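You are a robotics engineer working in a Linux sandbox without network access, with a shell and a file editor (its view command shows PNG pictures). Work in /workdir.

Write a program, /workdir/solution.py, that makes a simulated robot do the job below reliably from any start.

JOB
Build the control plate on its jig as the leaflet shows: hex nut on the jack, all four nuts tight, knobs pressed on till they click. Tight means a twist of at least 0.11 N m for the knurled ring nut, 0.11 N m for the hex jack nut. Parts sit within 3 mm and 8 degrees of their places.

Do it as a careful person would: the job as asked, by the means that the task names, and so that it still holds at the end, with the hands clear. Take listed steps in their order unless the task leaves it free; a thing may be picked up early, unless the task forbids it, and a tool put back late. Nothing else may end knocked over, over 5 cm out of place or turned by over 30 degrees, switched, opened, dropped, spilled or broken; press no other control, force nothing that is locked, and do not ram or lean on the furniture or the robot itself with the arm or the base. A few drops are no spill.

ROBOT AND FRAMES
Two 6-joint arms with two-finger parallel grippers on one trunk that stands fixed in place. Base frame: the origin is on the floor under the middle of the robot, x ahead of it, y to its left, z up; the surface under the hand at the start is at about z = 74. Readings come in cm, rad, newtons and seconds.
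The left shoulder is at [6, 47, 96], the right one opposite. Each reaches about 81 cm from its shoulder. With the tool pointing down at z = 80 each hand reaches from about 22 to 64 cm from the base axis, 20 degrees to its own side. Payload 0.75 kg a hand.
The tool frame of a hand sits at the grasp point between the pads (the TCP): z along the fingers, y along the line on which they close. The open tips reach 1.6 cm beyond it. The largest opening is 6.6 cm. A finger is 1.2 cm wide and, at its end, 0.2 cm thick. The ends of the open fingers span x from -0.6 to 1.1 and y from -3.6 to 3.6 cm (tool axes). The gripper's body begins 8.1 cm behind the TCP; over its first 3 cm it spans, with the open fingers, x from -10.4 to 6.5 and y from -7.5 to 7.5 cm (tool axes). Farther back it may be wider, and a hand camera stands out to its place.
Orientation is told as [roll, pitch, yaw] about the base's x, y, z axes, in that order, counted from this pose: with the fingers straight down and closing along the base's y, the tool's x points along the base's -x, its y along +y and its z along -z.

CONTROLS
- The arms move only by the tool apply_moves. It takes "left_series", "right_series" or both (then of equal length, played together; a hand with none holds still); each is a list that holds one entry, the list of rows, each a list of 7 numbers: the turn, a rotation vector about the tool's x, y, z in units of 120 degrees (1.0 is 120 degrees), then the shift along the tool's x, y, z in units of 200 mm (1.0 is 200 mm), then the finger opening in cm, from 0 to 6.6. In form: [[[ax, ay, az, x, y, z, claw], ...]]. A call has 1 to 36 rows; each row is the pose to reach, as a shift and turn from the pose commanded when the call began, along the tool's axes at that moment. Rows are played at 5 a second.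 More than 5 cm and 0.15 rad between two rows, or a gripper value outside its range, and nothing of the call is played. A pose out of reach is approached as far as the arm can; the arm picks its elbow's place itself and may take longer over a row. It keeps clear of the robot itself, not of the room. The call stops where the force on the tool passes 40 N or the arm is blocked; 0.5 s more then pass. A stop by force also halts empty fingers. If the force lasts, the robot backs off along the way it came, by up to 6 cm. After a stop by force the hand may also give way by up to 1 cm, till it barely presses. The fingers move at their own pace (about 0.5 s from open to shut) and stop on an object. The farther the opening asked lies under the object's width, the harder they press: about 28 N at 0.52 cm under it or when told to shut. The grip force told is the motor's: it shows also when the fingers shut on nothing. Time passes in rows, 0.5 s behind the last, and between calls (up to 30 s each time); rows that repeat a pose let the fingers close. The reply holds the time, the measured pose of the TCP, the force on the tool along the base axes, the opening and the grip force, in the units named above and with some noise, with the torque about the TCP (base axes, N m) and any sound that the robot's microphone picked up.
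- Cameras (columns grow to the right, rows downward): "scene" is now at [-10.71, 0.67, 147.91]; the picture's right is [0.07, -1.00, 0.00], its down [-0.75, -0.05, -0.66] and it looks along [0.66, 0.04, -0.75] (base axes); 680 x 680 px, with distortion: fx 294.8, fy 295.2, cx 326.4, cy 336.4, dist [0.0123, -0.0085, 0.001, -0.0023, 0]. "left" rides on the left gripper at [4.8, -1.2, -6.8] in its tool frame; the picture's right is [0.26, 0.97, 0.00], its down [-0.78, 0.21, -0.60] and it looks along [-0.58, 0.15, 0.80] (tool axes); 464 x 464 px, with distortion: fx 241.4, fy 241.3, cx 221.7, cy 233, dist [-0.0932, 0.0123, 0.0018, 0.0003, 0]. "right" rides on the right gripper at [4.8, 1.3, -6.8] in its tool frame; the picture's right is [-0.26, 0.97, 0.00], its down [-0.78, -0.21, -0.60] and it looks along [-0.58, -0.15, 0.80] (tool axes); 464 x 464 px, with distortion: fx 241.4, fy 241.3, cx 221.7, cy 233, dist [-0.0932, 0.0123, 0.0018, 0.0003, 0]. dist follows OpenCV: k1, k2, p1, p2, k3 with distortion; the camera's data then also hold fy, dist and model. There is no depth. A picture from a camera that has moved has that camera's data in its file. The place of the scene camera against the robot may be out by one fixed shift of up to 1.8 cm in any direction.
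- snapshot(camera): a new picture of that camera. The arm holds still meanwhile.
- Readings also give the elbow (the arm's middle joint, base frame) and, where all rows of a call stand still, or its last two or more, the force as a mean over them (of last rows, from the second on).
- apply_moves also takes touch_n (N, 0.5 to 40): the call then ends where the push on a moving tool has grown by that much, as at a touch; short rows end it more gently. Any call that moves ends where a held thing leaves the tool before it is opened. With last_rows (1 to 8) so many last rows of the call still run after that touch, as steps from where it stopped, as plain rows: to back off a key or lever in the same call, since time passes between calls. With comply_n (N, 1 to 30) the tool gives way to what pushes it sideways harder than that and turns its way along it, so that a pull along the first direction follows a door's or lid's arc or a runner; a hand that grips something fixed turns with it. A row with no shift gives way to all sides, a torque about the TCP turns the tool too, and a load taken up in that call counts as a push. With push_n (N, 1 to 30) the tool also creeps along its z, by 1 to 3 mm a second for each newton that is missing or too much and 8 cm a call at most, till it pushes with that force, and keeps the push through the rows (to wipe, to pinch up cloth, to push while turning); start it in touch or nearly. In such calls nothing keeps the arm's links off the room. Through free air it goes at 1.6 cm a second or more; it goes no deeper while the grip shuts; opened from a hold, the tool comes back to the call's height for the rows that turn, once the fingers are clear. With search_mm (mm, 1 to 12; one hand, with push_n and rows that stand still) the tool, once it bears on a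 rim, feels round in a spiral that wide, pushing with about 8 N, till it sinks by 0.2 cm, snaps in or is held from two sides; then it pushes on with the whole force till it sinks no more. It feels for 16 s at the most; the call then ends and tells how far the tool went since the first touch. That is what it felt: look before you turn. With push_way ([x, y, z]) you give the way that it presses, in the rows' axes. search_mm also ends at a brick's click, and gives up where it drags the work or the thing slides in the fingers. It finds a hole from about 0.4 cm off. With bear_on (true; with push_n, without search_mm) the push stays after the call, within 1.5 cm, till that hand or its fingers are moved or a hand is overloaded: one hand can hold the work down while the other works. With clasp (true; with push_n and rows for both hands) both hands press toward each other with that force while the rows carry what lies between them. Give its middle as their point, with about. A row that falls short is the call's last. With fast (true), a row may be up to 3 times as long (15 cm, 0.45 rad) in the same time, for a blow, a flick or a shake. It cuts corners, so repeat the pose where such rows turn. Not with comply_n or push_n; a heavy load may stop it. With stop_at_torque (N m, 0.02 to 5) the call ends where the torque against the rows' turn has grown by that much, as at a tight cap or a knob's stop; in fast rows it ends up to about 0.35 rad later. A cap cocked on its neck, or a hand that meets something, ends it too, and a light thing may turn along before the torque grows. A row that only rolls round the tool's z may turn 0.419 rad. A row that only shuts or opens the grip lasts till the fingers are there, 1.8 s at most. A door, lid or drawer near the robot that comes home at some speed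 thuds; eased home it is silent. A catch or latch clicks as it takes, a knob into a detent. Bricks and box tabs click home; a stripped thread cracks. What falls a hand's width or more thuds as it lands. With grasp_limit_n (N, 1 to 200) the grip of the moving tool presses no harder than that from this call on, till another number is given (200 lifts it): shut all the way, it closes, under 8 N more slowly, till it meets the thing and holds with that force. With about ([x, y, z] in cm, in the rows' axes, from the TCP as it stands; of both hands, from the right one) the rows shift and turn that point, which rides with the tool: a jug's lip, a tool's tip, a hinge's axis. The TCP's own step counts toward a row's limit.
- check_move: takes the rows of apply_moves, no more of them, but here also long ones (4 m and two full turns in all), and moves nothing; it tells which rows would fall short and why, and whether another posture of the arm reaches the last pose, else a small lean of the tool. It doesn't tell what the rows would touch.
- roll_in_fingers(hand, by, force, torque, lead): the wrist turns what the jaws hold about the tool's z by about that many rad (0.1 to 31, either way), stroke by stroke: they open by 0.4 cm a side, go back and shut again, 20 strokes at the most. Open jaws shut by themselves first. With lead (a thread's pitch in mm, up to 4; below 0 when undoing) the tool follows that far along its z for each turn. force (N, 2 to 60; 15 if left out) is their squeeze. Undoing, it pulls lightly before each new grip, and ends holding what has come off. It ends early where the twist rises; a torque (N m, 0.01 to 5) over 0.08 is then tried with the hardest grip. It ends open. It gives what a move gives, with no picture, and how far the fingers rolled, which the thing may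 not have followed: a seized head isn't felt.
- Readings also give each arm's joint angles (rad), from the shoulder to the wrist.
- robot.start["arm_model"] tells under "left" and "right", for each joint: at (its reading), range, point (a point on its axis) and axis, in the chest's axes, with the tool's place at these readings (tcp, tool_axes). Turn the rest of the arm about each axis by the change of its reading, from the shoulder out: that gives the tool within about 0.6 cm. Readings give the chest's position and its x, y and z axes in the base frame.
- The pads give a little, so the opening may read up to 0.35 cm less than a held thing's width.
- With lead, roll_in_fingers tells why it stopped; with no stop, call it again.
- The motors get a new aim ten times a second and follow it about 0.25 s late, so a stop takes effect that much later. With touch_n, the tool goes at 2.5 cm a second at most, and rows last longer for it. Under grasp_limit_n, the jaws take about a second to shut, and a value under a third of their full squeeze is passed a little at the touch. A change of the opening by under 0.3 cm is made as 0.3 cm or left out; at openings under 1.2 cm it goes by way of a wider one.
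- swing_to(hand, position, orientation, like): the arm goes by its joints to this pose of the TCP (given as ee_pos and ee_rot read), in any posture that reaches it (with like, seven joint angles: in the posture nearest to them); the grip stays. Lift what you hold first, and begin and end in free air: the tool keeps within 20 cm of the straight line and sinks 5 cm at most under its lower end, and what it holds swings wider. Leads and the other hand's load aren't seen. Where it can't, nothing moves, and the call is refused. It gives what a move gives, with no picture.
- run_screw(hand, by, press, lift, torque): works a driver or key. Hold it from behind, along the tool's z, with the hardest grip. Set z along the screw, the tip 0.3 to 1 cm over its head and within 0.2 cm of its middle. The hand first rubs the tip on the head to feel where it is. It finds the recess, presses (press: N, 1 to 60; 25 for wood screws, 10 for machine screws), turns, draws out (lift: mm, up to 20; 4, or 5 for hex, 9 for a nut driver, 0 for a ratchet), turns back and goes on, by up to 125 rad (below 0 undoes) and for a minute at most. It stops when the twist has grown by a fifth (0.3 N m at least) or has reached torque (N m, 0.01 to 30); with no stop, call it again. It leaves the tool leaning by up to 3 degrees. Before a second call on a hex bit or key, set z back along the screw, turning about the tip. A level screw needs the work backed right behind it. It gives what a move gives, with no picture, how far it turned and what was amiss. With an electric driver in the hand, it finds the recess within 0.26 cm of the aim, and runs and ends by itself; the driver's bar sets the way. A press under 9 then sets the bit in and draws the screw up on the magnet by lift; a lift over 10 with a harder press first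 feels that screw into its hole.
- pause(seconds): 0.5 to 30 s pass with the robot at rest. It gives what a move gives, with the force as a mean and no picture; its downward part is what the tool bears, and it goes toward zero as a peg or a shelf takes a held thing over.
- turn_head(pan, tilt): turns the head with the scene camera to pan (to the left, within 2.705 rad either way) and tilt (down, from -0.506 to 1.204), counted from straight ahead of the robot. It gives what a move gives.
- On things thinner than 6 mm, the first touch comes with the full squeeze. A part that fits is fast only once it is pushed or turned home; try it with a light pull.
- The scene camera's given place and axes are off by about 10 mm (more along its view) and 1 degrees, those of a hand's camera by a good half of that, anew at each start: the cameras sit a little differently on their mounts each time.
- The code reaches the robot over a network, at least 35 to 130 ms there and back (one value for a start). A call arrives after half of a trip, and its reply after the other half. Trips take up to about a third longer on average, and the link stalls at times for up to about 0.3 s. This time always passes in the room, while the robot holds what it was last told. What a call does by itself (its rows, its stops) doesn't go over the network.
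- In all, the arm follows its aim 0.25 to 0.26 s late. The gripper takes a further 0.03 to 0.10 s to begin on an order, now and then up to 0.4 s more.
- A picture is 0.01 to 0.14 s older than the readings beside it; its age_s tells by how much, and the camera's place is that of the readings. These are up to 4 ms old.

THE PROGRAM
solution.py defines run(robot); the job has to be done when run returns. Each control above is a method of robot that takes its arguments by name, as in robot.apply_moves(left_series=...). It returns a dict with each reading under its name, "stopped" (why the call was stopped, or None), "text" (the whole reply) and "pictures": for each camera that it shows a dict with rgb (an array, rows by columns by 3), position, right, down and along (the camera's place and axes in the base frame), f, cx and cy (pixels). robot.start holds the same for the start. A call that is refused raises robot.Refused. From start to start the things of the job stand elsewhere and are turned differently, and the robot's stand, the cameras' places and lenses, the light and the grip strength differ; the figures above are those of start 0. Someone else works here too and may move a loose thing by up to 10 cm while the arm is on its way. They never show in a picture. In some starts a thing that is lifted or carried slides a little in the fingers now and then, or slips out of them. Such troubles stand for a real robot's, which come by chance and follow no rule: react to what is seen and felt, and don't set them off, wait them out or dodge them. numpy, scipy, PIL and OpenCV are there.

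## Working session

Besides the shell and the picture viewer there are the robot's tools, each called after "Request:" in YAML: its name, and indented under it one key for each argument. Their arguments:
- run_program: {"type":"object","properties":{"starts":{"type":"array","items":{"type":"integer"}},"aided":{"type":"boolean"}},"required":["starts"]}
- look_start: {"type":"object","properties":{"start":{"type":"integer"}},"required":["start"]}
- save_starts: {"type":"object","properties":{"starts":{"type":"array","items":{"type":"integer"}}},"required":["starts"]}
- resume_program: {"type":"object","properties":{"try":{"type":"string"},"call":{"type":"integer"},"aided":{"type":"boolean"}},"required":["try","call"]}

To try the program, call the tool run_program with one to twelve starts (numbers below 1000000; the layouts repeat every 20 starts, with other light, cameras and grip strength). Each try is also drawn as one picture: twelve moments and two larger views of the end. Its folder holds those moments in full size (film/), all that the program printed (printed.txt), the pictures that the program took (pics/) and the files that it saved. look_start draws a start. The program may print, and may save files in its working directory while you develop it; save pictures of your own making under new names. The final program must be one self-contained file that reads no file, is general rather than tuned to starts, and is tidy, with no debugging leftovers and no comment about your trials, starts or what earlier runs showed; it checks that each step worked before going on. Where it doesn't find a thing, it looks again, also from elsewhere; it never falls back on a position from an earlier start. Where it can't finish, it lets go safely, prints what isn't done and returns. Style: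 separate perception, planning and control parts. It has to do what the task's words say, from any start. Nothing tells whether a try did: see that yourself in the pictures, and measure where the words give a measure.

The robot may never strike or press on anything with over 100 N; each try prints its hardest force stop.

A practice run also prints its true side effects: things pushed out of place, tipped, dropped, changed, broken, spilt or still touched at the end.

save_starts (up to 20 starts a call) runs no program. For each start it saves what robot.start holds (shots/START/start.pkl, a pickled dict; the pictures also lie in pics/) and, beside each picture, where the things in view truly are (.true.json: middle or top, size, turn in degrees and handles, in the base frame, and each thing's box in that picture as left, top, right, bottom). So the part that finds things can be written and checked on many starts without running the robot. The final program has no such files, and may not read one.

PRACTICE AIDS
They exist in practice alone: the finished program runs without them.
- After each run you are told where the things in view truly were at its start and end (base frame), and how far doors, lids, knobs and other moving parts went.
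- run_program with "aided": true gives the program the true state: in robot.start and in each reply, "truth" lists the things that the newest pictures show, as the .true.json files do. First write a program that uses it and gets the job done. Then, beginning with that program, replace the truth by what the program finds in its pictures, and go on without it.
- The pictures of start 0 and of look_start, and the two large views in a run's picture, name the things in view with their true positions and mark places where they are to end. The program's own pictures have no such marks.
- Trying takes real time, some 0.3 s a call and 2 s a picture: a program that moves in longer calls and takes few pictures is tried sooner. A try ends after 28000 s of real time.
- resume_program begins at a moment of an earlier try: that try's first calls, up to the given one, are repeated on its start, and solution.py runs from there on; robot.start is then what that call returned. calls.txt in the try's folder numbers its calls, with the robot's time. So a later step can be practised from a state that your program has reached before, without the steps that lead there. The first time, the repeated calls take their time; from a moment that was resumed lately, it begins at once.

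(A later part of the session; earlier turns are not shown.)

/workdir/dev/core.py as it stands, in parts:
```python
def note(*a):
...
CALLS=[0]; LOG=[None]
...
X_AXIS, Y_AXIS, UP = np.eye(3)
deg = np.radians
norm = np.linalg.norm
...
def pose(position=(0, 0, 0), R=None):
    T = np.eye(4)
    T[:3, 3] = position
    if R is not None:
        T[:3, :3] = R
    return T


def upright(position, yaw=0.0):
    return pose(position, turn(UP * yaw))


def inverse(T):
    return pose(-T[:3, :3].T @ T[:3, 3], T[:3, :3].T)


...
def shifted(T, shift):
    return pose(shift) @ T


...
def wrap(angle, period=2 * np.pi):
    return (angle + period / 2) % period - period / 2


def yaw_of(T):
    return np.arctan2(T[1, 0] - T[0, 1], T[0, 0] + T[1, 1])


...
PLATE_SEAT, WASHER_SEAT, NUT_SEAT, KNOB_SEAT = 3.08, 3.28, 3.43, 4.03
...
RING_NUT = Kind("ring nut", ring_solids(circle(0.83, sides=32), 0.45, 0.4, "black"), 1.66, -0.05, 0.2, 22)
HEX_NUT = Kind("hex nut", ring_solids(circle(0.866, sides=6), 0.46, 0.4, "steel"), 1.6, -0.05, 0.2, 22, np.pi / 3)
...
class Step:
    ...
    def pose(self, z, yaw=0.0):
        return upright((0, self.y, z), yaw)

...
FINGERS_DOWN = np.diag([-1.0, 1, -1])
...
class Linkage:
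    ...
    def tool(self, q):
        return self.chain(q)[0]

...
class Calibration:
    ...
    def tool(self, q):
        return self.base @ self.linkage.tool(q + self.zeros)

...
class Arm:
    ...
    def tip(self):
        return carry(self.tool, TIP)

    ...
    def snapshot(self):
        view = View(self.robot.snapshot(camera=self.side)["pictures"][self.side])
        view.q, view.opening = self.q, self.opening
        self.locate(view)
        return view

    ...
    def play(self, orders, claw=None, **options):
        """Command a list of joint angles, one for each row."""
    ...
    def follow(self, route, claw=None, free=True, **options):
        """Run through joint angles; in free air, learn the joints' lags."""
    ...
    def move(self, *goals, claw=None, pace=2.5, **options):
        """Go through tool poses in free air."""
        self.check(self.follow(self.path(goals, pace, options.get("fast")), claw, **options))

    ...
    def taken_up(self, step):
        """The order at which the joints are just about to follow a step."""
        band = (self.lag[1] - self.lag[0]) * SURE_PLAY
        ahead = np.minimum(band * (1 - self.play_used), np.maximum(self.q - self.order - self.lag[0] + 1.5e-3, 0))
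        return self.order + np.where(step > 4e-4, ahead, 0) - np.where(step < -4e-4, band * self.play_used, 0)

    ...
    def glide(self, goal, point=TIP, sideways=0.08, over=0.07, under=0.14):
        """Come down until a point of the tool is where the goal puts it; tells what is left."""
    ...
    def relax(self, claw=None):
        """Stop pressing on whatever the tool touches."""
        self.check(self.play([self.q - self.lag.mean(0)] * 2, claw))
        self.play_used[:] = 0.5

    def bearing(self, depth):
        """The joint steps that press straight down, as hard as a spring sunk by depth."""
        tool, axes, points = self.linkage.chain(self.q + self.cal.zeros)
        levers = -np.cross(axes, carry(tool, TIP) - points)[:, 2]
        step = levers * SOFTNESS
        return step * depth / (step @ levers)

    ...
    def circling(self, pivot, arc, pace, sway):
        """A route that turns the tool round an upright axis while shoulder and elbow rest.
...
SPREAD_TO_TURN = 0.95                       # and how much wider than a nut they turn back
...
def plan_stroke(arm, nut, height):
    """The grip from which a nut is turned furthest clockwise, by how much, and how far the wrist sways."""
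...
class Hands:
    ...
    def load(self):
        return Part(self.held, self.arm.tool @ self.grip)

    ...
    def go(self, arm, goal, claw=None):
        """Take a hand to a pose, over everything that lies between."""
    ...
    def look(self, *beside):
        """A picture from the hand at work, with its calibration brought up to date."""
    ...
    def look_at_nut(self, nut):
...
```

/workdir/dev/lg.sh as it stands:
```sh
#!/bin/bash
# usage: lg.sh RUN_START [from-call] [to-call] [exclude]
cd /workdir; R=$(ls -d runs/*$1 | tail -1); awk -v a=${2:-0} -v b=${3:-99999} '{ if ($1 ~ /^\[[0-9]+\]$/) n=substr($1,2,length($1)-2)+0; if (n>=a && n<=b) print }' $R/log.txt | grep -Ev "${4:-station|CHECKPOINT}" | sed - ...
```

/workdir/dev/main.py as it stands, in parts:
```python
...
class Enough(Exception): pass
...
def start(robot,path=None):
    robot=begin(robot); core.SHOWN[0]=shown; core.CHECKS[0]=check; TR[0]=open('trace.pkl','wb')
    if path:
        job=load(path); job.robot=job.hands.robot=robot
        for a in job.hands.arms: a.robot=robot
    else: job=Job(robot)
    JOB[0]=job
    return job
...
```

```bash
cd /workdir; ls dev runs | tr '\n' ' '; grep -h -A3 "^\[5[0-9][0-9]\] TEXT" runs/032_start121/log.txt | head -3 | cut -c1-900; for s in 100 101 103 109; do echo == $s; grep -E "stroke|torque grew|left the tool" runs/031_start$s/log.txt | sed -e 's/  */ /g' -e 's/; the commanded.*//' | cut -c1-170 | head -40; done
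```

```text
dev: G.json __pycache__ ba.py ba0.py base.py build.sh cal.pkl core.py data.py ds.py e1.py e10.py e11.py e12.py e13.py e14.py e15.py e16.py e17.py e18.py e19.py e2.py e20.py e3.py e4.py e5.py e6.py e7.py e8.py e9.py ed.py geo.py harness.py items.pkl last.sh lg.sh main.py mont.py opts.py plot.py poses.pkl t1.py t10.py t11.py t12.py t13.py t14.py t2.py t20.py t21.py t3.py t4.py t5.py t6.py t7.py t8.py t9.py tones.pkl vis.py vw.py  runs: 002_start1 003_start0 004_start0 005_start0 006_start0 006_start12 006_start3 006_start5 007_start0 007_start12 007_start3 007_start5 008_start15 009_start15 010_start15 011_start15 012_start15 013_start15 014_start15 015_start15 016_start15 017_start15 018_start15 019_start15 020_start15 021_start15 022_start15 023_start15 024_start11 024_start14 024_start16 024_start2 024_start23 024_start29 024_start6 024_start7 025_start5 026_start0 026_start12 026_start15 027_start0 027_start12 027_start15 028_start0 028_start1 028_start3 029_start3 030_start3 031_start100 031_start101 031_start102 031_start103 031_start104 031_start106 031_start107 031_start109 031_start111 031_start115 031_start117 031_start118 032_start120 032_start121 032_start122 [554] TEXT right stopped in row 2 (right hand): the held thing left the tool; the commanded pose is now the measured one ["right joints allow a turn about the tool's z of: [0.349, -5.585]", 'stopped in row 2 (right hand): the held thing left the tool; the commanded pose is now the measured one']
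[554] stroke True 0.080 0.000 5.200 5.206 True [ 0.14 -0.17  0.01] [-0.41  -0.657  3.863] [-6.  -6.1 -0.7] 0.000 0.000
[556] station right 0.644 0.676 205.277 [-0.01   0.017 -0.003 -0.001 -0.001 -0.   ]
== 100
[228] TEXT left stopped in row 5 (left hand): the held thing left the tool
[577] stroke False 0.130 5.200 5.204 False [-0.3 -0.12 0.06] [0.038 6.265 3.87 ] [-0.3 1.3 5.9] 1.580 -0.007
[587] stroke False 0.130 5.200 5.197 False [-0.1 -0.05 0.06] [0.001 6.256 3.817] [-2. 1.5 3.3] 1.580 -0.009
[598] stroke False 0.130 5.200 5.192 False [-0.16 -0.18 -0.03] [0.198 6.25 3.794] [-2.3 1.8 3.5] 1.580 -0.007
[608] stroke False 0.130 5.200 5.189 False [0.12 0.14 0.06] [0.243 6.238 3.74 ] [ 2.3 -0.8 4.4] 1.560 -0.008
[620] stroke False 0.130 5.200 5.192 False [0.13 0.12 0.05] [0.31 6.203 3.764] [-0.5 -0.2 7.5] 1.560 -0.004
[631] stroke True 0.130 5.200 5.205 False [-0.15 -0.16 0. ] [0.09 6.235 3.68 ] [-5.8 6.2 3.3] 1.560 -0.001
[642] stroke True 0.130 5.200 5.208 False [-0.12 -0.2 0. ] [0.11 6.256 3.59 ] [-1.9 1.5 3.3] 1.560 -0.004
[653] stroke True 0.130 5.200 5.198 False [-0.05 -0.1 0.01] [0.885 6.136 3.581] [ 5.7 -2.1 3.6] 1.210 -0.005
[662] TEXT left stopped in row 3 (left hand): the torque grew by the amount asked
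[662] stroke True 0.130 5.200 0.191 True [-0.01 0.12 -0.01] [0.005 6.108 3.507] [ 0.2 -0.1 0.3] 1.560 0.000
[668] TEXT left stopped in row 19 (left hand): the held thing left the tool
[668] stroke True 0.190 5.200 2.346 True [-0.08 -0.08 -0.01] [-1.391 6.721 3.499] [-2.6 0.7 4.6] 0.000 0.000
[686] stroke True 0.190 5.200 5.201 False [-0.15 -0.21 0.13] [0.172 6.223 3.387] [0.2 0.1 3.5] 1.560 -0.010
[697] TEXT left stopped in row 11 (left hand): the torque grew by the amount asked
[697] stroke True 0.130 5.200 1.071 True [ 0.02 0.08 -0.09] [0.084 6.381 3.421] [1.9 0.4 0.1] 1.580 0.000
[784] stroke False 0.130 5.200 5.188 False [0.07 0.1 0.12] [0.213 1.993 3.942] [ 3.7 -3.1 9.7] 1.580 -0.012
[795] stroke False 0.130 5.200 5.198 False [-0.06 0.04 0.06] [0.232 1.973 3.873] [-0.9 1.7 4.1] 1.580 -0.005
[805] stroke False 0.130 5.200 5.195 False [-0.17 -0.09 0.09] [0.255 1.982 3.851] [0.1 0.5 4.1] 1.560 -0.010
[815] stroke False 0.130 5.200 5.192 False [0. 0.11 0.09] [0.27 1.961 3.774] [0. 0.8 6.2] 1.560 -0.010
[826] stroke False 0.130 5.200 5.199 False [0.01 0.08 0.09] [0.132 2.005 3.766] [-3.6 4.3 4.1] 1.560 -0.008
[836] stroke True 0.130 5.200 5.199 False [-0.16 -0.16 0.04] [0.205 1.958 3.713] [-4.5 6.9 3.4] 1.560 -0.005
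[847] stroke True 0.130 5.200 5.193 False [-0.19 -0.17 0.06] [0.195 1.975 3.647] [-4.7 6. 4.5] 1.560 -0.011
[857] stroke True 0.130 5.200 5.207 False [-0.18 -0.18 0.04] [0.203 1.944 3.625] [-4.4 6.8 3. ] 1.560 -0.002
[869] stroke True 0.130 5.200 5.208 False [-0.09 -0.09 0.05] [0.072 2.04 3.503] [-2.9 1.9 3.9] 1.560 -0.006
[878] TEXT left stopped in row 12 (left hand): the torque grew by the amount asked
[878] stroke True 0.130 5.200 3.863 True [-0.04 0.06 -0.06] [0.045 2.143 3.436] [ 1.2 -1.8 0.3] 1.560 0.000
[887] stroke True 0.190 5.200 5.182 False [0.13 0.12 0.08] [0.202 1.999 3.921] [-2.8 1.6 6.2] 0.480 -0.014
[901] TEXT left stopped in row 4 (left hand): the torque grew by the amount asked
[901] stroke True 0.130 5.200 0.271 True [-0.07 -0.02 -0.05] [0.011 1.988 3.49 ] [-0.3 0.5 1.2] 1.560 0.000
[950] stroke False 0.130 5.200 5.204 False [0.09 0.09 0.06] [ 0.051 -2.156 4.006] [ 0.9 -1. 5.2] 1.580 -0.002
[961] stroke False 0.130 5.200 5.198 False [-0.17 -0.09 0.08] [ 0.147 -2.216 3.963] [-1. 2.6 2.8] 1.560 -0.007
[972] stroke False 0.130 5.200 5.193 False [-0.14 -0.1 0.05] [ 0.17 -2.249 3.884] [-1. 3.8 3.9] 1.560 -0.010
[984] stroke False 0.130 5.200 5.198 False [-0.13 0.01 0.09] [ 0.131 -2.229 3.694] [-5.1 6.4 4.9] 1.560 -0.003
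[996] stroke False 0.130 5.200 5.191 False [-0.05 0.04 0.09] [ 0.106 -2.207 3.577] [-3.2 6.5 4.2] 1.560 -0.010
[1006] stroke True 0.130 5.200 5.196 False [-0.1 -0.06 0.04] [ 0.098 -2.224 3.512] [1.8 1.3 5. ] 1.580 -0.004
[1017] stroke True 0.130 5.200 5.193 False [-0.19 -0.09 0.05] [ 0.106 -2.22 3.442] [0.5 1.5 5.6] 1.580 -0.008
[1029] TEXT left stopped in row 19 (left hand): the torque grew by the amount asked
[1029] stroke True 0.130 5.200 4.789 True [ 0.09 0.11 -0.12] [-0.559 -2.163 3.454] [ 1.6 -2.4 0.5] 1.560 0.000
[1054] TEXT left stopped in row 4 (left hand): the torque grew by the amount asked
== 101
[468] stroke False 0.130 2.091 2.218 False [-0.13 -0.17 0.04] [-0.055 6.181 3.998] [-13.2 13.1 0.6] 1.560 -0.010
[473] stroke False 0.130 2.091 2.220 False [-0.12 -0.22 0.04] [-0.053 6.168 4.099] [-13.2 13.3 -0.5] 1.560 -0.002
[484] stroke False 0.130 2.091 2.223 False [-0.01 -0.07 0. ] [-0.067 5.973 3.68 ] [-5.1 3.6 0.3] 1.560 -0.002
[490] stroke False 0.130 2.091 2.211 False [-0.04 -0.12 0.03] [-0.101 6.016 3.945] [-7.6 7.3 -0.1] 1.560 -0.002
[501] stroke False 0.130 2.091 2.234 False [-0.11 -0.16 0.04] [-0.067 5.994 3.893] [-13.7 12.5 0.3] 1.560 -0.004
[507] stroke False 0.130 2.091 2.230 False [-0.1 -0.16 0.02] [-0.036 6.009 4.071] [-14. 13.1 1.4] 1.560 -0.004
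[514] stroke False 0.130 2.091 2.219 False [-0.13 -0.1 0.05] [-0.126 5.978 4.161] [-11.9 12.7 0.8] 1.560 -0.007
[522] stroke False 0.130 2.091 2.218 False [-0.15 -0.17 0.06] [-0.043 6.038 3.73 ] [-13.7 13.4 0.5] 1.580 -0.005
[530] stroke False 0.130 2.091 2.215 False [-0.1 -0.12 0.02] [-0.086 6.029 4.271] [-13.2 13.1 1.4] 1.560 -0.007
[537] stroke False 0.130 2.091 2.205 False [-0.02 -0.12 0.04] [-0.077 6.007 4.278] [-10.5 10.4 2.3] 1.560 -0.010
[547] stroke True 0.130 2.091 2.204 False [0.22 0.13 0.04] [-0.069 6.037 3.847] [ 2.5 -3. 2.1] 1.560 -0.002
[554] stroke True 0.130 2.091 2.200 False [-0.14 -0.15 0.02] [-0.074 6.012 3.936] [-11.4 11.8 0.3] 1.560 -0.003
[562] stroke True 0.130 2.091 2.196 False [-0.11 -0.16 0.03] [-0.025 6.073 4.086] [-13.4 12.5 0.6] 1.560 -0.003
[569] stroke True 0.130 2.091 2.191 False [-0.14 -0.17 0.02] [-0.121 6.093 3.936] [-12.6 13.9 0.2] 1.560 -0.001
[583] stroke False 0.130 2.091 2.228 False [0.13 0.11 0.06] [-0.105 5.939 3.537] [-0.6 0.4 0.8] 1.580 -0.004
[588] stroke False 0.130 2.091 2.227 False [-0.15 -0.17 0.03] [-0.169 5.917 3.599] [-12.6 13.2 0.4] 1.580 -0.006
[595] stroke True 0.130 2.091 2.220 False [ 0.06 -0.04 0.03] [-0.138 6.006 3.546] [-5.7 5.8 0.9] 1.560 -0.003
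[601] stroke True 0.130 2.091 2.204 False [0.24 0.12 0.05] [-0.144 5.931 3.715] [ 2.4 -3.3 4.5] 1.560 -0.010
[608] TEXT left stopped in row 4 (left hand): the torque grew by the amount asked
[608] stroke True 0.130 2.091 0.411 True [-0.19 -0.05 -0.11] [0.184 6.216 3.589] [-5.2 5.6 -0.6] 1.560 0.000
[618] stroke True 0.190 2.091 2.184 False [-0.14 -0.11 0.04] [0.357 5.745 5.128] [-13.5 15.1 -0.8] 0.470 -0.010
[634] stroke True 0.130 2.091 2.239 False [-0.08 -0.22 0.13] [0.326 6.373 4.18 ] [-9.1 11.8 1.3] 1.580 -0.010
[641] TEXT left stopped in row 3 (left hand): the torque grew by the amount asked
[641] stroke True 0.130 2.029 0.184 True [-0.13 -0.04 -0.06] [0.566 6.275 4.166] [-11.8 14. 0.9] 1.560 0.000
[688] stroke False 0.130 5.200 5.183 False [ 0.24 -0.2 0. ] [0.091 2.173 3.488] [-9. -9.7 1.7] 1.560 -0.007
[700] stroke False 0.130 5.200 5.186 False [ 0.17 -0.25 0.02] [0.12 2.286 3.611] [-3.6 -2.7 5.2] 1.560 -0.008
[710] stroke False 0.130 5.200 5.187 False [ 0.28 -0.16 0. ] [0.078 2.296 3.725] [-8.1 -8.7 4.6] 1.560 -0.007
[722] stroke False 0.130 5.200 5.190 False [ 0.22 -0.29 0.03] [0.063 2.225 3.716] [-10. -10.2 2.6] 1.560 -0.009
[733] stroke False 0.130 5.200 5.197 False [-0.12 0.1 0.05] [0.087 2.206 3.58 ] [12.6 14.5 7.5] 1.580 -0.005
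[778] stroke True 0.130 5.200 5.193 False [ 0.23 -0.17 0.06] [0.04 2.323 3.504] [-4.6 -6.1 1.9] 1.580 0.000
[788] stroke True 0.130 5.200 5.185 False [ 0.22 -0.19 0.07] [0.059 2.207 3.58 ] [-7.4 -9.3 3.2] 1.580 -0.006
[799] TEXT right stopped in row 15 (right hand): the torque grew by the amount asked
[799] stroke True 0.130 5.200 1.589 True [-0.14 0.26 -0.11] [0.096 1.881 3.527] [8.7 8.7 1.9] 1.580 0.000
[812] TEXT right stopped in row 11 (right hand): the held thing left the tool
[812] stroke True 0.190 5.200 1.175 True [ 0.15 -0.24 -0.03] [1.102 1.093 3.529] [-8.1 -9.7 -0.3] 0.000 0.000
[856] stroke False 0.130 5.200 5.193 False [ 0.1 -0.05 0.03] [ 0.076 -2.02 3.765] [2.7 2.4 6.6] 1.580 -0.006
[866] stroke False 0.130 5.200 5.192 False [ 0.11 -0.32 0.05] [ 0.097 -2.028 3.744] [-4. -4.9 4.4] 1.560 -0.009
[878] stroke False 0.130 5.200 5.195 False [-0.15 0.01 0.06] [ 0.052 -1.94 3.639] [0.2 0.7 4.5] 1.560 -0.008
[888] stroke False 0.130 5.200 5.193 False [ 0.01 -0.12 0.1 ] [ 0.077 -2.034 3.503] [-7.7 -6.6 3. ] 1.560 -0.007
[901] stroke False 0.130 5.200 5.194 False [ 0.17 -0.2 0.07] [ 0.082 -1.972 3.617] [-2. -3. 8.] 1.580 -0.001
== 103
[508] stroke False 0.130 5.200 5.198 False [-0.29 -0.23 0.02] [0.029 6.262 3.861] [-7.5 7.6 2.5] 1.590 -0.005
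[520] stroke False 0.130 5.200 5.204 False [-0.07 -0.08 0.06] [0.227 6.281 3.821] [ 3.9 -4.3 8.3] 1.570 -0.002
[530] stroke False 0.130 5.200 5.200 False [-0.08 0.01 0.08] [0.26 6.19 3.823] [1.8 0.1 8.6] 1.560 -0.007
[540] stroke False 0.130 5.200 5.205 False [-0.14 -0.07 0.01] [0.247 6.166 3.764] [ 2.1 -0.4 7.5] 1.560 -0.005
[551] stroke False 0.130 5.200 5.210 False [-0.04 0.05 0.04] [0.102 6.216 3.607] [ 5.4 -5.5 6.3] 1.560 -0.007
[562] stroke True 0.130 5.200 5.212 False [-0.15 -0.24 0.03] [0.041 6.266 3.439] [-0.9 0.1 3.1] 1.570 -0.006
[579] stroke True 0.130 5.200 5.192 False [-0.1 -0.02 0.03] [-0.009 6.313 3.461] [ 7.4 -8.5 5.4] 1.570 -0.011
[589] TEXT left stopped in row 11 (left hand): the torque grew by the amount asked
[589] stroke True 0.130 5.200 1.068 True [-0.19 -0.11 -0.08] [-0.127 6.174 3.467] [-6.7 6. 1.1] 1.570 0.000
[595] TEXT left stopped in row 14 (left hand): the torque grew by the amount asked
[595] stroke True 0.190 5.200 1.518 True [-0.23 -0.16 -0.08] [-0.026 6.287 3.69 ] [-6.6 6.8 -0.2] 1.570 0.000
[608] TEXT left stopped in row 6 (left hand): the torque grew by the amount asked
[608] stroke True 0.190 5.200 0.573 True [-0.21 -0.15 -0.06] [0.029 6.451 3.594] [-5.9 7.3 -0.6] 1.570 0.000
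[659] stroke False 0.130 5.200 5.188 False [-0.13 -0.21 0.04] [0.088 2.072 3.746] [ 7.7 -10.2 4.3] 1.570 -0.001
[671] stroke False 0.130 5.200 5.181 False [0.09 0.16 0.02] [0.163 2.007 3.787] [ 4. -4.6 2.9] 1.570 -0.001
[682] stroke False 0.130 5.200 5.173 False [0.16 0.11 0.01] [0.24 1.969 3.759] [ 0. -0.6 2.3] 1.570 -0.008
[695] stroke False 0.130 5.200 5.182 False [0.13 0.07 0.03] [0.073 2.01 3.737] [-1. -0.2 2.2] 1.570 -0.008
[706] stroke False 0.130 5.200 5.178 False [0.18 0.13 0.06] [0.151 1.993 3.549] [ 11.9 -15.2 7. ] 1.570 -0.011
[717] stroke True 0.130 5.200 5.184 False [-0.16 -0.19 0.07] [0.118 2.016 3.481] [-8.3 8.6 1.5] 1.570 -0.004
[731] stroke True 0.130 5.200 5.185 False [-0.23 -0.21 0.01] [-0.052 2.067 3.493] [-2.6 1.8 1.4] 1.570 -0.006
[745] TEXT left stopped in row 11 (left hand): the torque grew by the amount asked
[745] stroke True 0.130 5.200 1.166 True [ 0. 0. -0.15] [-0.037 2.006 3.467] [ 4.9 -5.3 4.2] 1.590 0.000
[758] TEXT left stopped in row 1 (left hand): the held thing left the tool
[758] stroke True 0.190 5.200 5.058 True [0.17 0.16 0.01] [1.096 2.309 4.159] [ 10.3 -10.3 0.4] 0.000 0.000
[775] TEXT left stopped in row 18 (left hand): the torque grew by the amount asked
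[775] stroke True 0.190 5.200 1.958 True [ 0.3 0.16 -0.11] [-0.167 2.095 3.465] [ 8.2 -9.2 2.6] 1.570 0.000
[789] stroke True 0.190 5.200 2.984 True [-0.12 -0.18 -0.03] [-0.209 3.562 3.46 ] [ 0. -0.5 3.9] 0.000 0.000
[804] TEXT left stopped in row 16 (left hand): the held thing left the tool
[804] stroke True 0.190 5.200 1.806 True [-0.13 -0.15 0.02] [-1.449 1.949 3.504] [-5.2 5.7 2. ] 0.000 0.000
[819] TEXT left stopped in row 16 (left hand): the torque grew by the amount asked
[819] stroke True 0.190 5.200 1.717 True [ 0.1 -0.15 -0.05] [-0.871 1.987 3.489] [ 0.3 -0.7 4.2] 1.410 0.000
[828] stroke True 0.190 5.200 5.189 False [0.1 0.21 0.09] [0.246 1.986 3.984] [ 9.2 -10.8 5.5] 0.490 -0.014
[854] TEXT left stopped in row 6 (left hand): the torque grew by the amount asked
[854] stroke True 0.130 5.200 0.402 True [-0.05 -0.01 -0.17] [0.008 1.912 3.469] [ 6.8 -7.3 5. ] 1.570 0.000
[868] TEXT left stopped in row 9 (left hand): the held thing left the tool
[868] stroke True 0.190 5.200 3.408 True [0.21 0.12 0.01] [0.398 3.616 3.387] [ 9.6 -10.9 0.8] 0.000 0.000
[881] TEXT left stopped in row 15 (left hand): the held thing left the tool
[881] stroke True 0.190 5.200 4.389 True [ 0.26 0.12 -0.02] [1.131 3.005 3.625] [ 6.1 -6.8 0.3] 0.000 0.000
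[893] TEXT left stopped in row 17 (left hand): the torque grew by the amount asked
[893] stroke True 0.190 5.200 1.844 True [ 0.33 0.19 -0.08] [-0.056 2.037 3.479] [ 9.4 -10.5 3.8] 1.590 0.000
== 109
[435] stroke False 0.130 5.200 5.193 False [-0.07 -0.23 0.02] [0.167 6.197 3.59 ] [-1.9 0.2 4.1] 1.560 0.001
[445] stroke False 0.130 5.200 5.187 False [-0.19 -0.13 0.05] [0.186 6.185 3.549] [-1.8 -1.1 2.6] 1.560 -0.004
[455] stroke False 0.130 5.200 5.188 False [0.14 0.13 0.03] [0.131 6.232 3.525] [ 2.2 -2. 5.8] 1.560 -0.006
[465] stroke False 0.130 5.200 5.194 False [-0.1 -0.2 0. ] [0.156 6.191 3.585] [-5.7 4. 3.3] 1.560 -0.003
[476] stroke False 0.130 5.200 5.202 False [ 0.22 0.12 -0.03] [0.095 6.245 3.533] [ 2.5 -1.5 4.5] 1.590 -0.001
[486] stroke True 0.130 5.200 5.201 False [0.11 0.02 0.03] [0.108 6.264 3.584] [ 0. -0.5 5.2] 1.590 -0.005
[496] stroke True 0.130 5.200 5.209 False [-0.05 -0.04 0.03] [0.121 6.177 3.487] [ 3.1 -2.2 6.3] 1.590 -0.001
[504] TEXT left stopped in row 14 (left hand): the torque grew by the amount asked
[504] stroke True 0.130 5.200 1.614 True [-0.12 0. -0.08] [-0.12 6.198 3.483] [2.1 0. 1.3] 1.560 0.000
[513] TEXT left stopped in row 4 (left hand): the torque grew by the amount asked
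[513] stroke True 0.190 5.200 0.354 True [-0.11 -0.2 -0.12] [0.007 6.291 3.769] [-3.4 2.7 -0.4] 1.560 0.000
```

```bash
cd /workdir; ls shots/1/pics | head; python3 -c "
import json
d=json.load(open('shots/1/pics/000_right.true.json'))
print(type(d), list(d) if isinstance(d,dict) else '')
t=d['things'] if isinstance(d,dict) else d
for x in t:
    if 'nut' in x['name']: print(x)
import pickle
s=pickle.load(open('shots/1/start.pkl','rb')); print(s['text'][:1500])
"; cat dev/ed.py; cat dev/resume.json
```

```text
000_left.json
000_left.png
000_left.true.json
000_right.json
000_right.png
000_right.true.json
000_scene.json
000_scene.png
000_scene.true.json
<class 'dict'> ['time_s', 'things']
{'name': 'knurled ring nut', 'centre': [42.4, -26.5, 75.8], 'size': [1.7, 1.7, 0.4], 'yaw': 90.0, 'tilt': 0, 'foot_top_z': [75.6, 76.0], 'box': [182, 191, 192, 200]}
{'name': 'knurled ring nut', 'centre': [46.8, -26.5, 75.8], 'size': [1.7, 1.7, 0.4], 'yaw': 90.0, 'tilt': 0, 'foot_top_z': [75.6, 76.0], 'box': [190, 212, 199, 221]}
{'name': 'knurled ring nut', 'centre': [51.2, -26.5, 75.8], 'size': [1.7, 1.7, 0.4], 'yaw': 90.0, 'tilt': 0, 'foot_top_z': [75.6, 76.0], 'box': [198, 231, 206, 239]}
{'name': 'hex jack nut', 'centre': [55.6, -26.5, 75.8], 'size': [1.5, 1.7, 0.4], 'yaw': 90.0, 'tilt': 0, 'foot_top_z': [75.6, 76.0], 'box': [204, 247, 213, 255]}
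time_s: 0.0
left_ee_pos: [27.55, 9.19, 107.63]
left_ee_rot: [0.014, 0.007, 0.002]
left_force: [-0.1, 0.2, 0.3]
left_moment: [-0.04, 0.0, 0.0]
left_width: 6.6
left_grasp_force: 0.0
left_joint angles: [1.052, 0.286, 0.0, 1.134, 0.0, 1.737, 1.052]
left_elbow: [12.99, 34.71, 123.1]
right_ee_pos: [30.73, -17.7, 106.27]
right_ee_rot: [-0.007, 0.007, 0.004]
right_force: [-0.8, 0.6, -0.3]
right_moment: [0.02, 0.0, 0.01]
right_width: 6.6
right_grasp_force: 0.0
right_joint angles: [0.869, 0.087, 0.0, 1.456, 0.002, 1.611, 0.866]
right_elbow: [11.51, -40.5, 125.41]
chest position: [0.01, 0.0, 95.99]
chest axes: [[1.0, 0.0004, 0.0], [-0.0004, 1.0, 0.0], [0.0, 0.0, 1.0]]
head pan, tilt: [-0.059, 0.942]
def sub(f,a,b,n=1):
    s=open(f).read(); assert s.count(a)>=1,(f,a); open(f,'w').write(s.replace(a,b,n))
def between(f,a,b,new):
    s=open(f).read(); i=s.index(a); j=s.index(b,i) if b else len(s); open(f,'w').write(s[:i]+new+s[j:])
g,m,v,f,a,see,p,j=['/workdir/src/'+n for n in('1_geometry.py','2_models.py','3_view.py','4_find.py','5_arm.py','6_see.py','7_plan.py','8_job.py')]cat: dev/resume.json: No such file or directory
```

```bash
cd /workdir; cat > dev/x.py <<'EOF'
from harness import *
import main
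def trace(run):
    out=[]
    with open(f'/workdir/runs/{run}/trace.pkl','rb') as f:
        while True:
            try: out.append(pickle.load(f))
            except EOFError: return out
def adopt(job,run,call,side):
    d=[t for t in trace(run) if t['n']<=call and t['side']==side][-1]
    arm=[a for a in job.hands.arms if a.side==side][0]
    job.hands.arm=arm; core.CALLS[0]=call
    arm.q,arm.order,arm.play_used,arm.lag,arm.opening=d['q'],d['order'],d['used'],d['lag'],d['opening']
    arm.claw=d['opening']
    return arm
class Lab:
    def __init__(s,job,arm,nut):
        s.job,s.arm,s.nut,s.H=job,arm,nut,job.hands; s.last=None; s.total=0
        s.name={RING_NUT:'knurled ring nut',HEX_NUT:'hex jack nut'}[nut.kind]
    def yaw(s,guess=0.0):
        r=s.job.robot.snapshot(camera=s.arm.side)
        t=r['truth']; t=t['things'] if isinstance(t,dict) else t
        t=[x for x in t if x['name']==s.name and x['centre'][2]>77]
        if not t: return np.nan
        y=-deg(t[0]['yaw'])
        if s.last is not None: s.total+=wrap(y-s.last-guess,np.pi)+guess
        s.last=y; s.info=(t[0]['yaw'],t[0]['tilt'],t[0]['centre'],r.get(s.arm.side+'_moment'))
        return s.total
    def grip(s,height=None,dx=0.0,back=True,depth=0.2):
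        arm,nut=s.arm,s.nut
        height=height or max(nut.T[2,3],NUT_SEAT+0.17)
        start,arc,sway=plan_stroke(arm,nut,height); s.sway=sway
        start=start@pose((dx,0,0))
        if norm(arm.tip-nut.middle)>0.9:
            s.H.go(arm,shifted(start,UP*2.5),nut.kind.grip_width+SPREAD_TO_TURN); s.H.look(); arm.move(shifted(start,UP*.6),pace=.8)
        else:
            b=wrap(yaw_of(start@inverse(arm.tool))-2.5)+2.5
            arm.follow(arm.circling(nut.middle,b,0.36,sway),free=False,fast=True)
        miss=arm.glide(start,sideways=.1,over=.08,under=height-NUT_SEAT-.04)
        arm.grip(0); z=arm.tip[2]
        if depth:
            down=arm.bearing(depth); arm.play([arm.taken_up(down*[0,1,0,0,0,0])+down])
        note('GRIP',miss,arm.opening,z,arm.tip,arm.force,arm.moment)
    def turn(s,angle,pace=0.13,tag='TURN',**o):
        arm=s.arm; r=arm.q[5]
        st=arm.follow(arm.circling(s.nut.middle,-angle,pace,s.sway),free=False,fast=pace>.14,**o)
        m=arm.moment[2]; y=s.yaw(0 if abs(angle)<1.2 or st else angle)
        note(tag,angle,o,'gone',arm.q[5]-r,'nut',y,'Mz',m,s.info[3][2] if s.info[3] else None,'lag',(arm.q-arm.order)[5],'F',arm.force,arm.tip,arm.opening,s.info[:2],(st or '')[30:60])
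        s.nut.T=upright(s.nut.T[:3,3],yaw_of(arm.tool@pose(R=FINGERS_DOWN)))
        return st
    def free(s):
        s.arm.relax(s.nut.kind.grip_width+SPREAD_TO_TURN); note('OPEN nut',s.yaw())
        if s.nut.kind is HEX_NUT:
            s.nut.T=upright(s.nut.T[:3,3],-s.last+s.hexoff)
def exp(s,job):
    if s==121: arm=adopt(job,'032_start121',526,'right'); step=[k for k in job.bench.built if k.kind is RING_NUT][0]; z=3.5
    else: arm=adopt(job,'032_start122',512,'right'); step=[k for k in job.bench.built if k.kind is HEX_NUT][0]; z=3.47
    nut=job.bench.built[step]; nut.T[2,3]=z; nut.turned=31
    nut.T=upright(nut.T[:3,3],yaw_of(arm.tool@pose(R=FINGERS_DOWN)))
    job.hands.look(); job.hands.look_at_nut(nut)
    L=Lab(job,arm,nut); L.yaw(); L.hexoff=yaw_of(nut.T)+L.last; note('hexoff',wrap(L.hexoff,np.pi/3))
    if s==121: L.grip(); L.turn(5.2,.36); L.free()
    L.grip()
    base=L.total; r0=arm.q[5]
    for k in range(40):
        if L.turn(.12,tag='STEP'): break
        if arm.q[5]-r0-(L.total-base)>.45: break
    L.free()
    for name,o in (('plain',{}),('stop',dict(stop_at_torque=.13)),('plain',{}),('stop',dict(stop_at_torque=.1)),('plain',{})):
        L.grip(); L.turn(.7 if o else .4,tag=name,**o); L.free()
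    L.grip(); L.turn(.3)
    for k in range(12): L.turn(-.08,tag='BACK')
    L.free()
    L.grip(); L.turn(2.0,.36,tag='faststop',stop_at_torque=.07); L.free()
    L.grip(); L.turn(.4,tag='plain'); L.free()
    L.grip(3.72); L.turn(.4,tag='shallow'); L.free()
    L.grip(depth=0); L.turn(.4,tag='nopress'); L.free()
    L.grip(depth=.6); L.turn(.4,tag='press'); L.free()
EOF
cat > dev/opts.py <<'EOF'
from harness import *
def stop(s,task,step,job): return False
def before(s,job):
    import x,main
    x.exp(s,job); raise main.Enough()
def after(s,job): pass
EOF
echo '{"121":"/workdir/runs/032_start121/ck0463.pkl","122":"/workdir/runs/032_start122/ck0454.pkl"}' > dev/resume.json; cd dev; python3 -c "import x"
```

```text
(no output)
```

Request:
resume_program:
  try: "032_start121"
  call: 526
  aided: true

```text
start 121: the program ran to its end; ended at 928 s after 242 calls; force stops 0; side effects: none; picture: runs/033_start121/film.png
truly, at the start (base frame, cm): control pot middle [36.6, -0.8, 75.6], turned -94.0 degrees; control pot middle [34.7, -15.1, 75.6], turned 178.0 degrees; control pot middle [55.3, 8.6, 75.6], turned 27.0 degrees; jack socket middle [34.1, 14.3, 75.5], turned 154.0 degrees; bare control plate middle [57.0, -5.0, 75.8], turned -90.0 degrees; brass washer middle [43.1, -22.5, 74.6], turned 85.0 degrees; brass washer middle [46.8, -20.9, 75.7], turned 90.0 degrees; brass washer middle [51.2, -20.9, 75.7], turned 90.0 degrees; brass washer middle [56.0, -22.7, 74.6], turned 86.0 degrees; knurled ring nut middle [42.4, -26.5, 75.8], turned 90.0 degrees; knurled ring nut middle [46.8, -26.5, 75.8], turned 90.0 degrees; knurled ring nut middle [51.2, -26.5, 75.8], turned 90.0 degrees; hex jack nut middle [55.6, -26.5, 75.8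], turned 90.0 degrees; cream dome knob middle [34.2, 21.0, 74.9], turned -122.0 degrees; cream dome knob middle [62.2, -13.6, 74.9], turned -113.0 degrees; cream dome knob middle [49.6, 12.9, 74.9], turned 116.0 degrees
truly, at the end (base frame, cm): control pot middle [44.3, -2.9, 77.4], turned -91.0 degrees; control pot middle [44.4, 1.3, 77.4], turned -88.0 degrees; control pot middle [44.3, -7.1, 77.4], turned -92.0 degrees; jack socket middle [45.0, -11.3, 76.3], turned 90.0 degrees; bare control plate middle [45.0, -5.0, 77.1], turned -91.0 degrees; brass washer middle [45.0, -7.1, 77.3], turned 35.0 degrees; brass washer middle [45.1, 1.3, 77.3], turned 109.0 degrees; brass washer middle [45.0, -2.9, 77.3], turned 94.0 degrees; brass washer middle [44.9, -11.3, 77.3], turned 139.0 degrees; knurled ring nut middle [42.4, -26.5, 75.8], turned 90.0 degrees; knurled ring nut middle [45.0, -7.1, 77.6], turned 70.0 degrees; knurled ring nut middle [51.2, -26.5, 75.8], turned 90.0 degrees; hex jack nut middle [55.6, -26.5, 75.8], turned 90.0 degrees; cream dome knob middle [34.2, 21.0, 74.9], turned -122.0 degrees; cream dome knob middle [49.6, 12.9, 74.9], turned 116.0 degrees; red pickup middle [33.5, 32.5, 75.0], turned -87.0 degrees
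```

```bash
cd /workdir; W=230 dev/lg.sh 033_start121 0 9999 'station|glide'
```

```text
[528] nut 31 0.702 [0.001 -2.072 3.449] 0.138 -0.004
[529] hexoff 0.436
[540] GRIP [0.018 -0.06 0.022] 1.570 3.572 [0.298 -1.949 3.544] [5.4 5.1 8.7] [-0.16 0.28 -0.02]
[544] TURN 5.200 {} gone 5.193 nut 5.096 Mz 0.090 None lag -0.012 F [1. -2.1 4. ] [0.053 -1.88 3.488] 1.570 (179.0, 1) 
[546] OPEN nut 5.096
[552] GRIP [-0.012 -0.022 0.042] 1.540 3.594 [0.114 -2.036 3.575] [2.3 2.7 1.9] [-0.16 0.17 0.01]
[554] STEP 0.120 {} gone 0.116 nut 5.184 Mz 0.020 None lag -0.007 F [-7.1 -7.7 3. ] [0.122 -2.048 3.565] 1.540 (174.0, 1) 
[556] STEP 0.120 {} gone 0.112 nut 5.306 Mz 0.040 None lag -0.010 F [-6.8 -7.6 2.8] [0.136 -2.089 3.566] 1.540 (167.0, 1) 
[558] STEP 0.120 {} gone 0.115 nut 5.411 Mz 0.080 None lag -0.008 F [-6.1 -6.6 2.1] [0.134 -2.114 3.566] 1.540 (161.0, 1) 
[560] STEP 0.120 {} gone 0.115 nut 5.533 Mz 0.040 None lag -0.007 F [-0.9 -1.1 3.8] [0.137 -2.124 3.536] 1.540 (154.0, 0) 
[562] STEP 0.120 {} gone 0.113 nut 5.655 Mz 0.060 None lag -0.010 F [-5.8 -6. 1.9] [0.135 -2.156 3.536] 1.540 (147.0, 0) 
[564] STEP 0.120 {} gone 0.113 nut 5.760 Mz 0.060 None lag -0.010 F [-5.4 -6.6 2.2] [0.13 -2.174 3.527] 1.540 (141.0, 0) 
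[566] STEP 0.120 {} gone 0.111 nut 5.864 Mz 0.070 None lag -0.012 F [-5.8 -6.5 3.2] [0.129 -2.192 3.526] 1.540 (135.0, 0) 
[568] STEP 0.120 {} gone 0.118 nut 5.986 Mz 0.080 None lag -0.005 F [-1.1 -0.6 3.6] [0.126 -2.198 3.537] 1.540 (128.0, 0) 
[570] STEP 0.120 {} gone 0.114 nut 6.109 Mz 0.080 None lag -0.009 F [-0.3 -0.9 4.6] [0.129 -2.207 3.528] 1.540 (121.0, 0) 
[572] STEP 0.120 {} gone 0.109 nut 6.213 Mz 0.090 None lag -0.014 F [0. -1. 5.3] [0.108 -2.225 3.528] 1.540 (115.0, 0) 
[574] STEP 0.120 {} gone 0.117 nut 6.336 Mz 0.060 None lag -0.007 F [0.5 -0.2 4.6] [0.083 -2.241 3.528] 1.540 (108.0, 0) 
[576] STEP 0.120 {} gone 0.110 nut 6.440 Mz 0.120 None lag -0.013 F [-0.9 -0.5 5.1] [0.078 -2.251 3.529] 1.540 (102.0, 0) 
[578] STEP 0.120 {} gone 0.107 nut 6.545 Mz 0.120 None lag -0.016 F [4.6 4.1 6.2] [0.061 -2.254 3.519] 1.540 (96.0, 0) 
[580] STEP 0.120 {} gone 0.107 nut 6.650 Mz 0.160 None lag -0.016 F [-6. -6.1 3.3] [0.065 -2.235 3.529] 1.540 (90.0, 0) 
[582] STEP 0.120 {} gone 0.107 nut 6.754 Mz 0.200 None lag -0.016 F [-1.1 -1.2 4.9] [0.044 -2.244 3.529] 1.540 (84.0, 0) 
[584] STEP 0.120 {} gone 0.099 nut 6.842 Mz 0.180 None lag -0.025 F [4.5 4.3 6.2] [0.037 -2.256 3.519] 1.540 (79.0, 0) 
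[586] STEP 0.120 {} gone 0.104 nut 6.929 Mz 0.200 None lag -0.019 F [-1.1 -2.1 5.3] [0.001 -2.267 3.53 ] 1.540 (74.0, 0) 
[588] STEP 0.120 {} gone 0.100 nut 6.999 Mz 0.240 None lag -0.023 F [3.7 3.6 5.8] [-0.017 -2.271 3.52 ] 1.570 (70.0, 0) 
[590] STEP 0.120 {} gone 0.105 nut 7.016 Mz 0.200 None lag -0.019 F [8.3 7.2 6.9] [-0.034 -2.281 3.48 ] 1.570 (69.0, 0) 
[592] STEP 0.120 {} gone 0.110 nut 7.016 Mz 0.150 None lag -0.014 F [8.8 8.1 6.3] [-0.039 -2.268 3.46 ] 1.570 (69.0, 0) 
[594] STEP 0.120 {} gone 0.112 nut 7.016 Mz 0.090 None lag -0.012 F [-2.5 -2.4 2.9] [-0.068 -2.296 3.44 ] 1.570 (69.0, 0) 
[596] STEP 0.120 {} gone 0.106 nut 7.016 Mz 0.130 None lag -0.017 F [2.5 2.3 4.4] [-0.083 -2.305 3.42 ] 1.570 (69.0, 0) 
[598] OPEN nut 7.016
[604] GRIP [0.005 -0.022 0.095] 1.570 3.526 [0.194 -2.052 3.526] [-2.9 -2.7 3.4] [-0.1 0.03 -0.01]
[606] plain 0.400 {} gone 0.381 nut 7.034 Mz 0.160 None lag -0.021 F [-7.2 -8. 3. ] [0.254 -2.143 3.507] 1.540 (68.0, 0) 
[608] OPEN nut 7.016
[612] GRIP [0. 0.029 0.088] 1.570 3.522 [0.146 -2.082 3.522] [4. 2.2 3.1] [-0.2 0.16 -0.01]
[613] TEXT right stopped in row 3 (right hand): the torque grew by the amount asked; the commanded pose is now the measured one ["right joints allow a turn about the tool's z of: [5.585, -0.349]", 'stopped in row 3 (right hand): t
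[614] stop 0.700 {'stop_at_torque': 0.13} gone 0.065 nut 6.999 Mz -0.190 None lag 0.000 F [-6. -6.2 -0.9] [0.139 -2.107 3.52 ] 1.570 (70.0, 0) the torque grew by the amount
[616] OPEN nut 6.999
[627] GRIP [0.094 -0.015 -0.286] 0.480 3.936 [0.103 -2.101 3.926] [5. 3.3 7.5] [-0.26 0.16 0. ]
[629] plain 0.400 {} gone 0.372 nut 7.016 Mz 0.100 None lag -0.029 F [-2. -4. 4.9] [0.063 -2.116 3.936] 0.450 (69.0, 0) 
[631] OPEN nut 7.016
[640] GRIP [0.05 -0.01 -0.012] 1.570 3.594 [0.138 -2.014 3.602] [-8.6 -9.6 4. ] [0.15 -0.17 0.02]
[641] TEXT right stopped in row 3 (right hand): the torque grew by the amount asked; the commanded pose is now the measured one ["right joints allow a turn about the tool's z of: [5.585, -0.349]", 'stopped in row 3 (right hand): t
[642] stop 0.700 {'stop_at_torque': 0.1} gone 0.054 nut 6.999 Mz -0.150 None lag 0.000 F [-5.5 -6.2 -1.5] [0.122 -2.056 3.602] 1.570 (70.0, 0) the torque grew by the amount
[644] OPEN nut 6.999
[655] GRIP [0.231 0.127 0.212] 1.620 3.409 [-0.074 -2.119 3.409] [-5.8 -5.5 3.5] [0.14 0.07 0. ]
[657] plain 0.400 {} gone 0.374 nut 7.121 Mz 0.130 None lag -0.027 F [-3.1 -2.7 5.4] [-0.085 -2.084 3.431] 1.570 (63.0, 0) 
[659] OPEN nut 7.121
[670] GRIP [-0.009 -0.098 -0.204] 1.540 3.761 [0.184 -2.096 3.751] [3.1 3.1 6. ] [-0.16 0.21 0.02]
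[672] TURN 0.300 {} gone 0.269 nut 7.138 Mz 0.090 None lag -0.033 F [-4. -5.5 3.9] [0.195 -2.103 3.702] 1.570 (62.0, 0) 
[674] BACK -0.080 {} gone -0.087 nut 7.103 Mz -0.150 None lag -0.007 F [-10.6 -11.2 4.4] [0.227 -2.081 3.693] 1.570 (64.0, 0) 
[676] BACK -0.080 {} gone -0.089 nut 7.103 Mz -0.090 None lag -0.009 F [-6.6 -6.6 4.5] [0.19 -2.049 3.681] 1.570 (64.0, 0) 
[678] BACK -0.080 {} gone -0.085 nut 7.086 Mz -0.150 None lag -0.005 F [-6.1 -6.5 5.2] [0.132 -2.051 3.69 ] 1.570 (65.0, 0) 
[680] BACK -0.080 {} gone -0.083 nut 7.086 Mz -0.170 None lag -0.003 F [-10.8 -11.9 3.7] [0.172 -2.073 3.699] 1.540 (65.0, 0) 
[682] BACK -0.080 {} gone -0.078 nut 7.086 Mz -0.270 None lag 0.001 F [-8.7 -9.3 4.6] [0.224 -2.033 3.68 ] 1.540 (65.0, 0) 
[684] BACK -0.080 {} gone -0.081 nut 7.034 Mz -0.200 None lag -0.002 F [-5.8 -6.1 5.8] [0.231 -2.027 3.68 ] 1.540 (68.0, 0) 
[686] BACK -0.080 {} gone -0.077 nut 7.034 Mz -0.210 None lag 0.003 F [-5.9 -6.5 5.6] [0.183 -2.034 3.678] 1.570 (68.0, 1) 
[688] BACK -0.080 {} gone -0.079 nut 7.034 Mz -0.180 None lag 0.001 F [-0.6 -0.3 5.8] [0.166 -2.019 3.668] 1.570 (68.0, 0) 
[690] BACK -0.080 {} gone -0.039 nut 7.034 Mz -0.170 None lag 0.041 F [3.4 2.7 8. ] [0.193 -2. 3.66 ] 1.570 (68.0, 0) 
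[692] BACK -0.080 {} gone -0.006 nut 7.034 Mz -0.100 None lag 0.074 F [-7.6 -9. 5.2] [0.181 -1.996 3.661] 1.570 (68.0, 0) 
[694] BACK -0.080 {} gone -0.001 nut 7.034 Mz -0.090 None lag 0.078 F [-2.1 -3. 6.6] [0.168 -2.005 3.651] 1.570 (68.0, 0) 
[696] BACK -0.080 {} gone -0.002 nut 7.034 Mz -0.110 None lag 0.077 F [-8.6 -8.6 4.3] [0.172 -1.999 3.661] 1.570 (68.0, 0) 
[698] OPEN nut 7.034
[707] GRIP [-0.085 -0.091 0.083] 1.600 3.508 [0.294 -2.006 3.508] [-4.2 -6. 6.6] [0.03 -0.16 -0.02]
[708] TEXT right stopped in row 2 (right hand): the torque grew by the amount asked; the commanded pose is now the measured one ["right joints allow a turn about the tool's z of: [5.411, -0.524]", 'stopped in row 2 (right hand): t
[709] faststop 2.000 {'stop_at_torque': 0.07} gone 0.074 nut 6.929 Mz -0.180 None lag 0.000 F [-0.9 -2.3 -0.7] [0.307 -2.089 3.518] 1.570 (74.0, 0) the torque grew by the amount
[711] OPEN nut 6.929
[722] GRIP [-0.014 0.004 -0.085] 1.570 3.678 [0.236 -2.037 3.678] [2. 3.1 7.2] [-0.04 0.14 0. ]
[724] plain 0.400 {} gone 0.368 nut 6.946 Mz 0.150 None lag -0.033 F [-3.6 -4.7 7.3] [-0.007 -2.054 3.682] 1.540 (73.0, 0) 
[726] OPEN nut 6.946
[737] GRIP [-0.141 -0.054 -0.278] 0.500 4.007 [0.338 -2.025 4.007] [-7.1 -7.7 4.5] [0.23 0.01 0. ]
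[739] shallow 0.400 {} gone 0.379 nut 6.946 Mz 0.020 None lag -0.023 F [-0.4 -0.7 7.2] [0.294 -2.125 4.026] 0.500 (73.0, 2) 
[741] OPEN nut 6.946
[749] GRIP [-0.057 -0.036 -0.02 ] 1.570 3.617 [0.208 -2.035 3.617] [-11.2 -11.8 1.7] [0.18 -0.21 0.01]
[751] nopress 0.400 {} gone 0.366 nut 6.964 Mz 0.230 None lag -0.036 F [8. 7.4 7. ] [0.176 -2.142 3.597] 1.570 (72.0, 1) 
[753] OPEN nut 6.964
[764] GRIP [-0.018 0.043 0.052] 1.570 3.528 [0.164 -2.087 3.528] [-1.8 -1.6 7.3] [0.15 -0.14 0.03]
[766] press 0.400 {} gone 0.367 nut 6.999 Mz 0.190 None lag -0.034 F [3.5 3.6 7.5] [0.03 -2.141 3.529] 1.570 (70.0, 1) 
[768] OPEN nut 6.999
[768] ENOUGH
```

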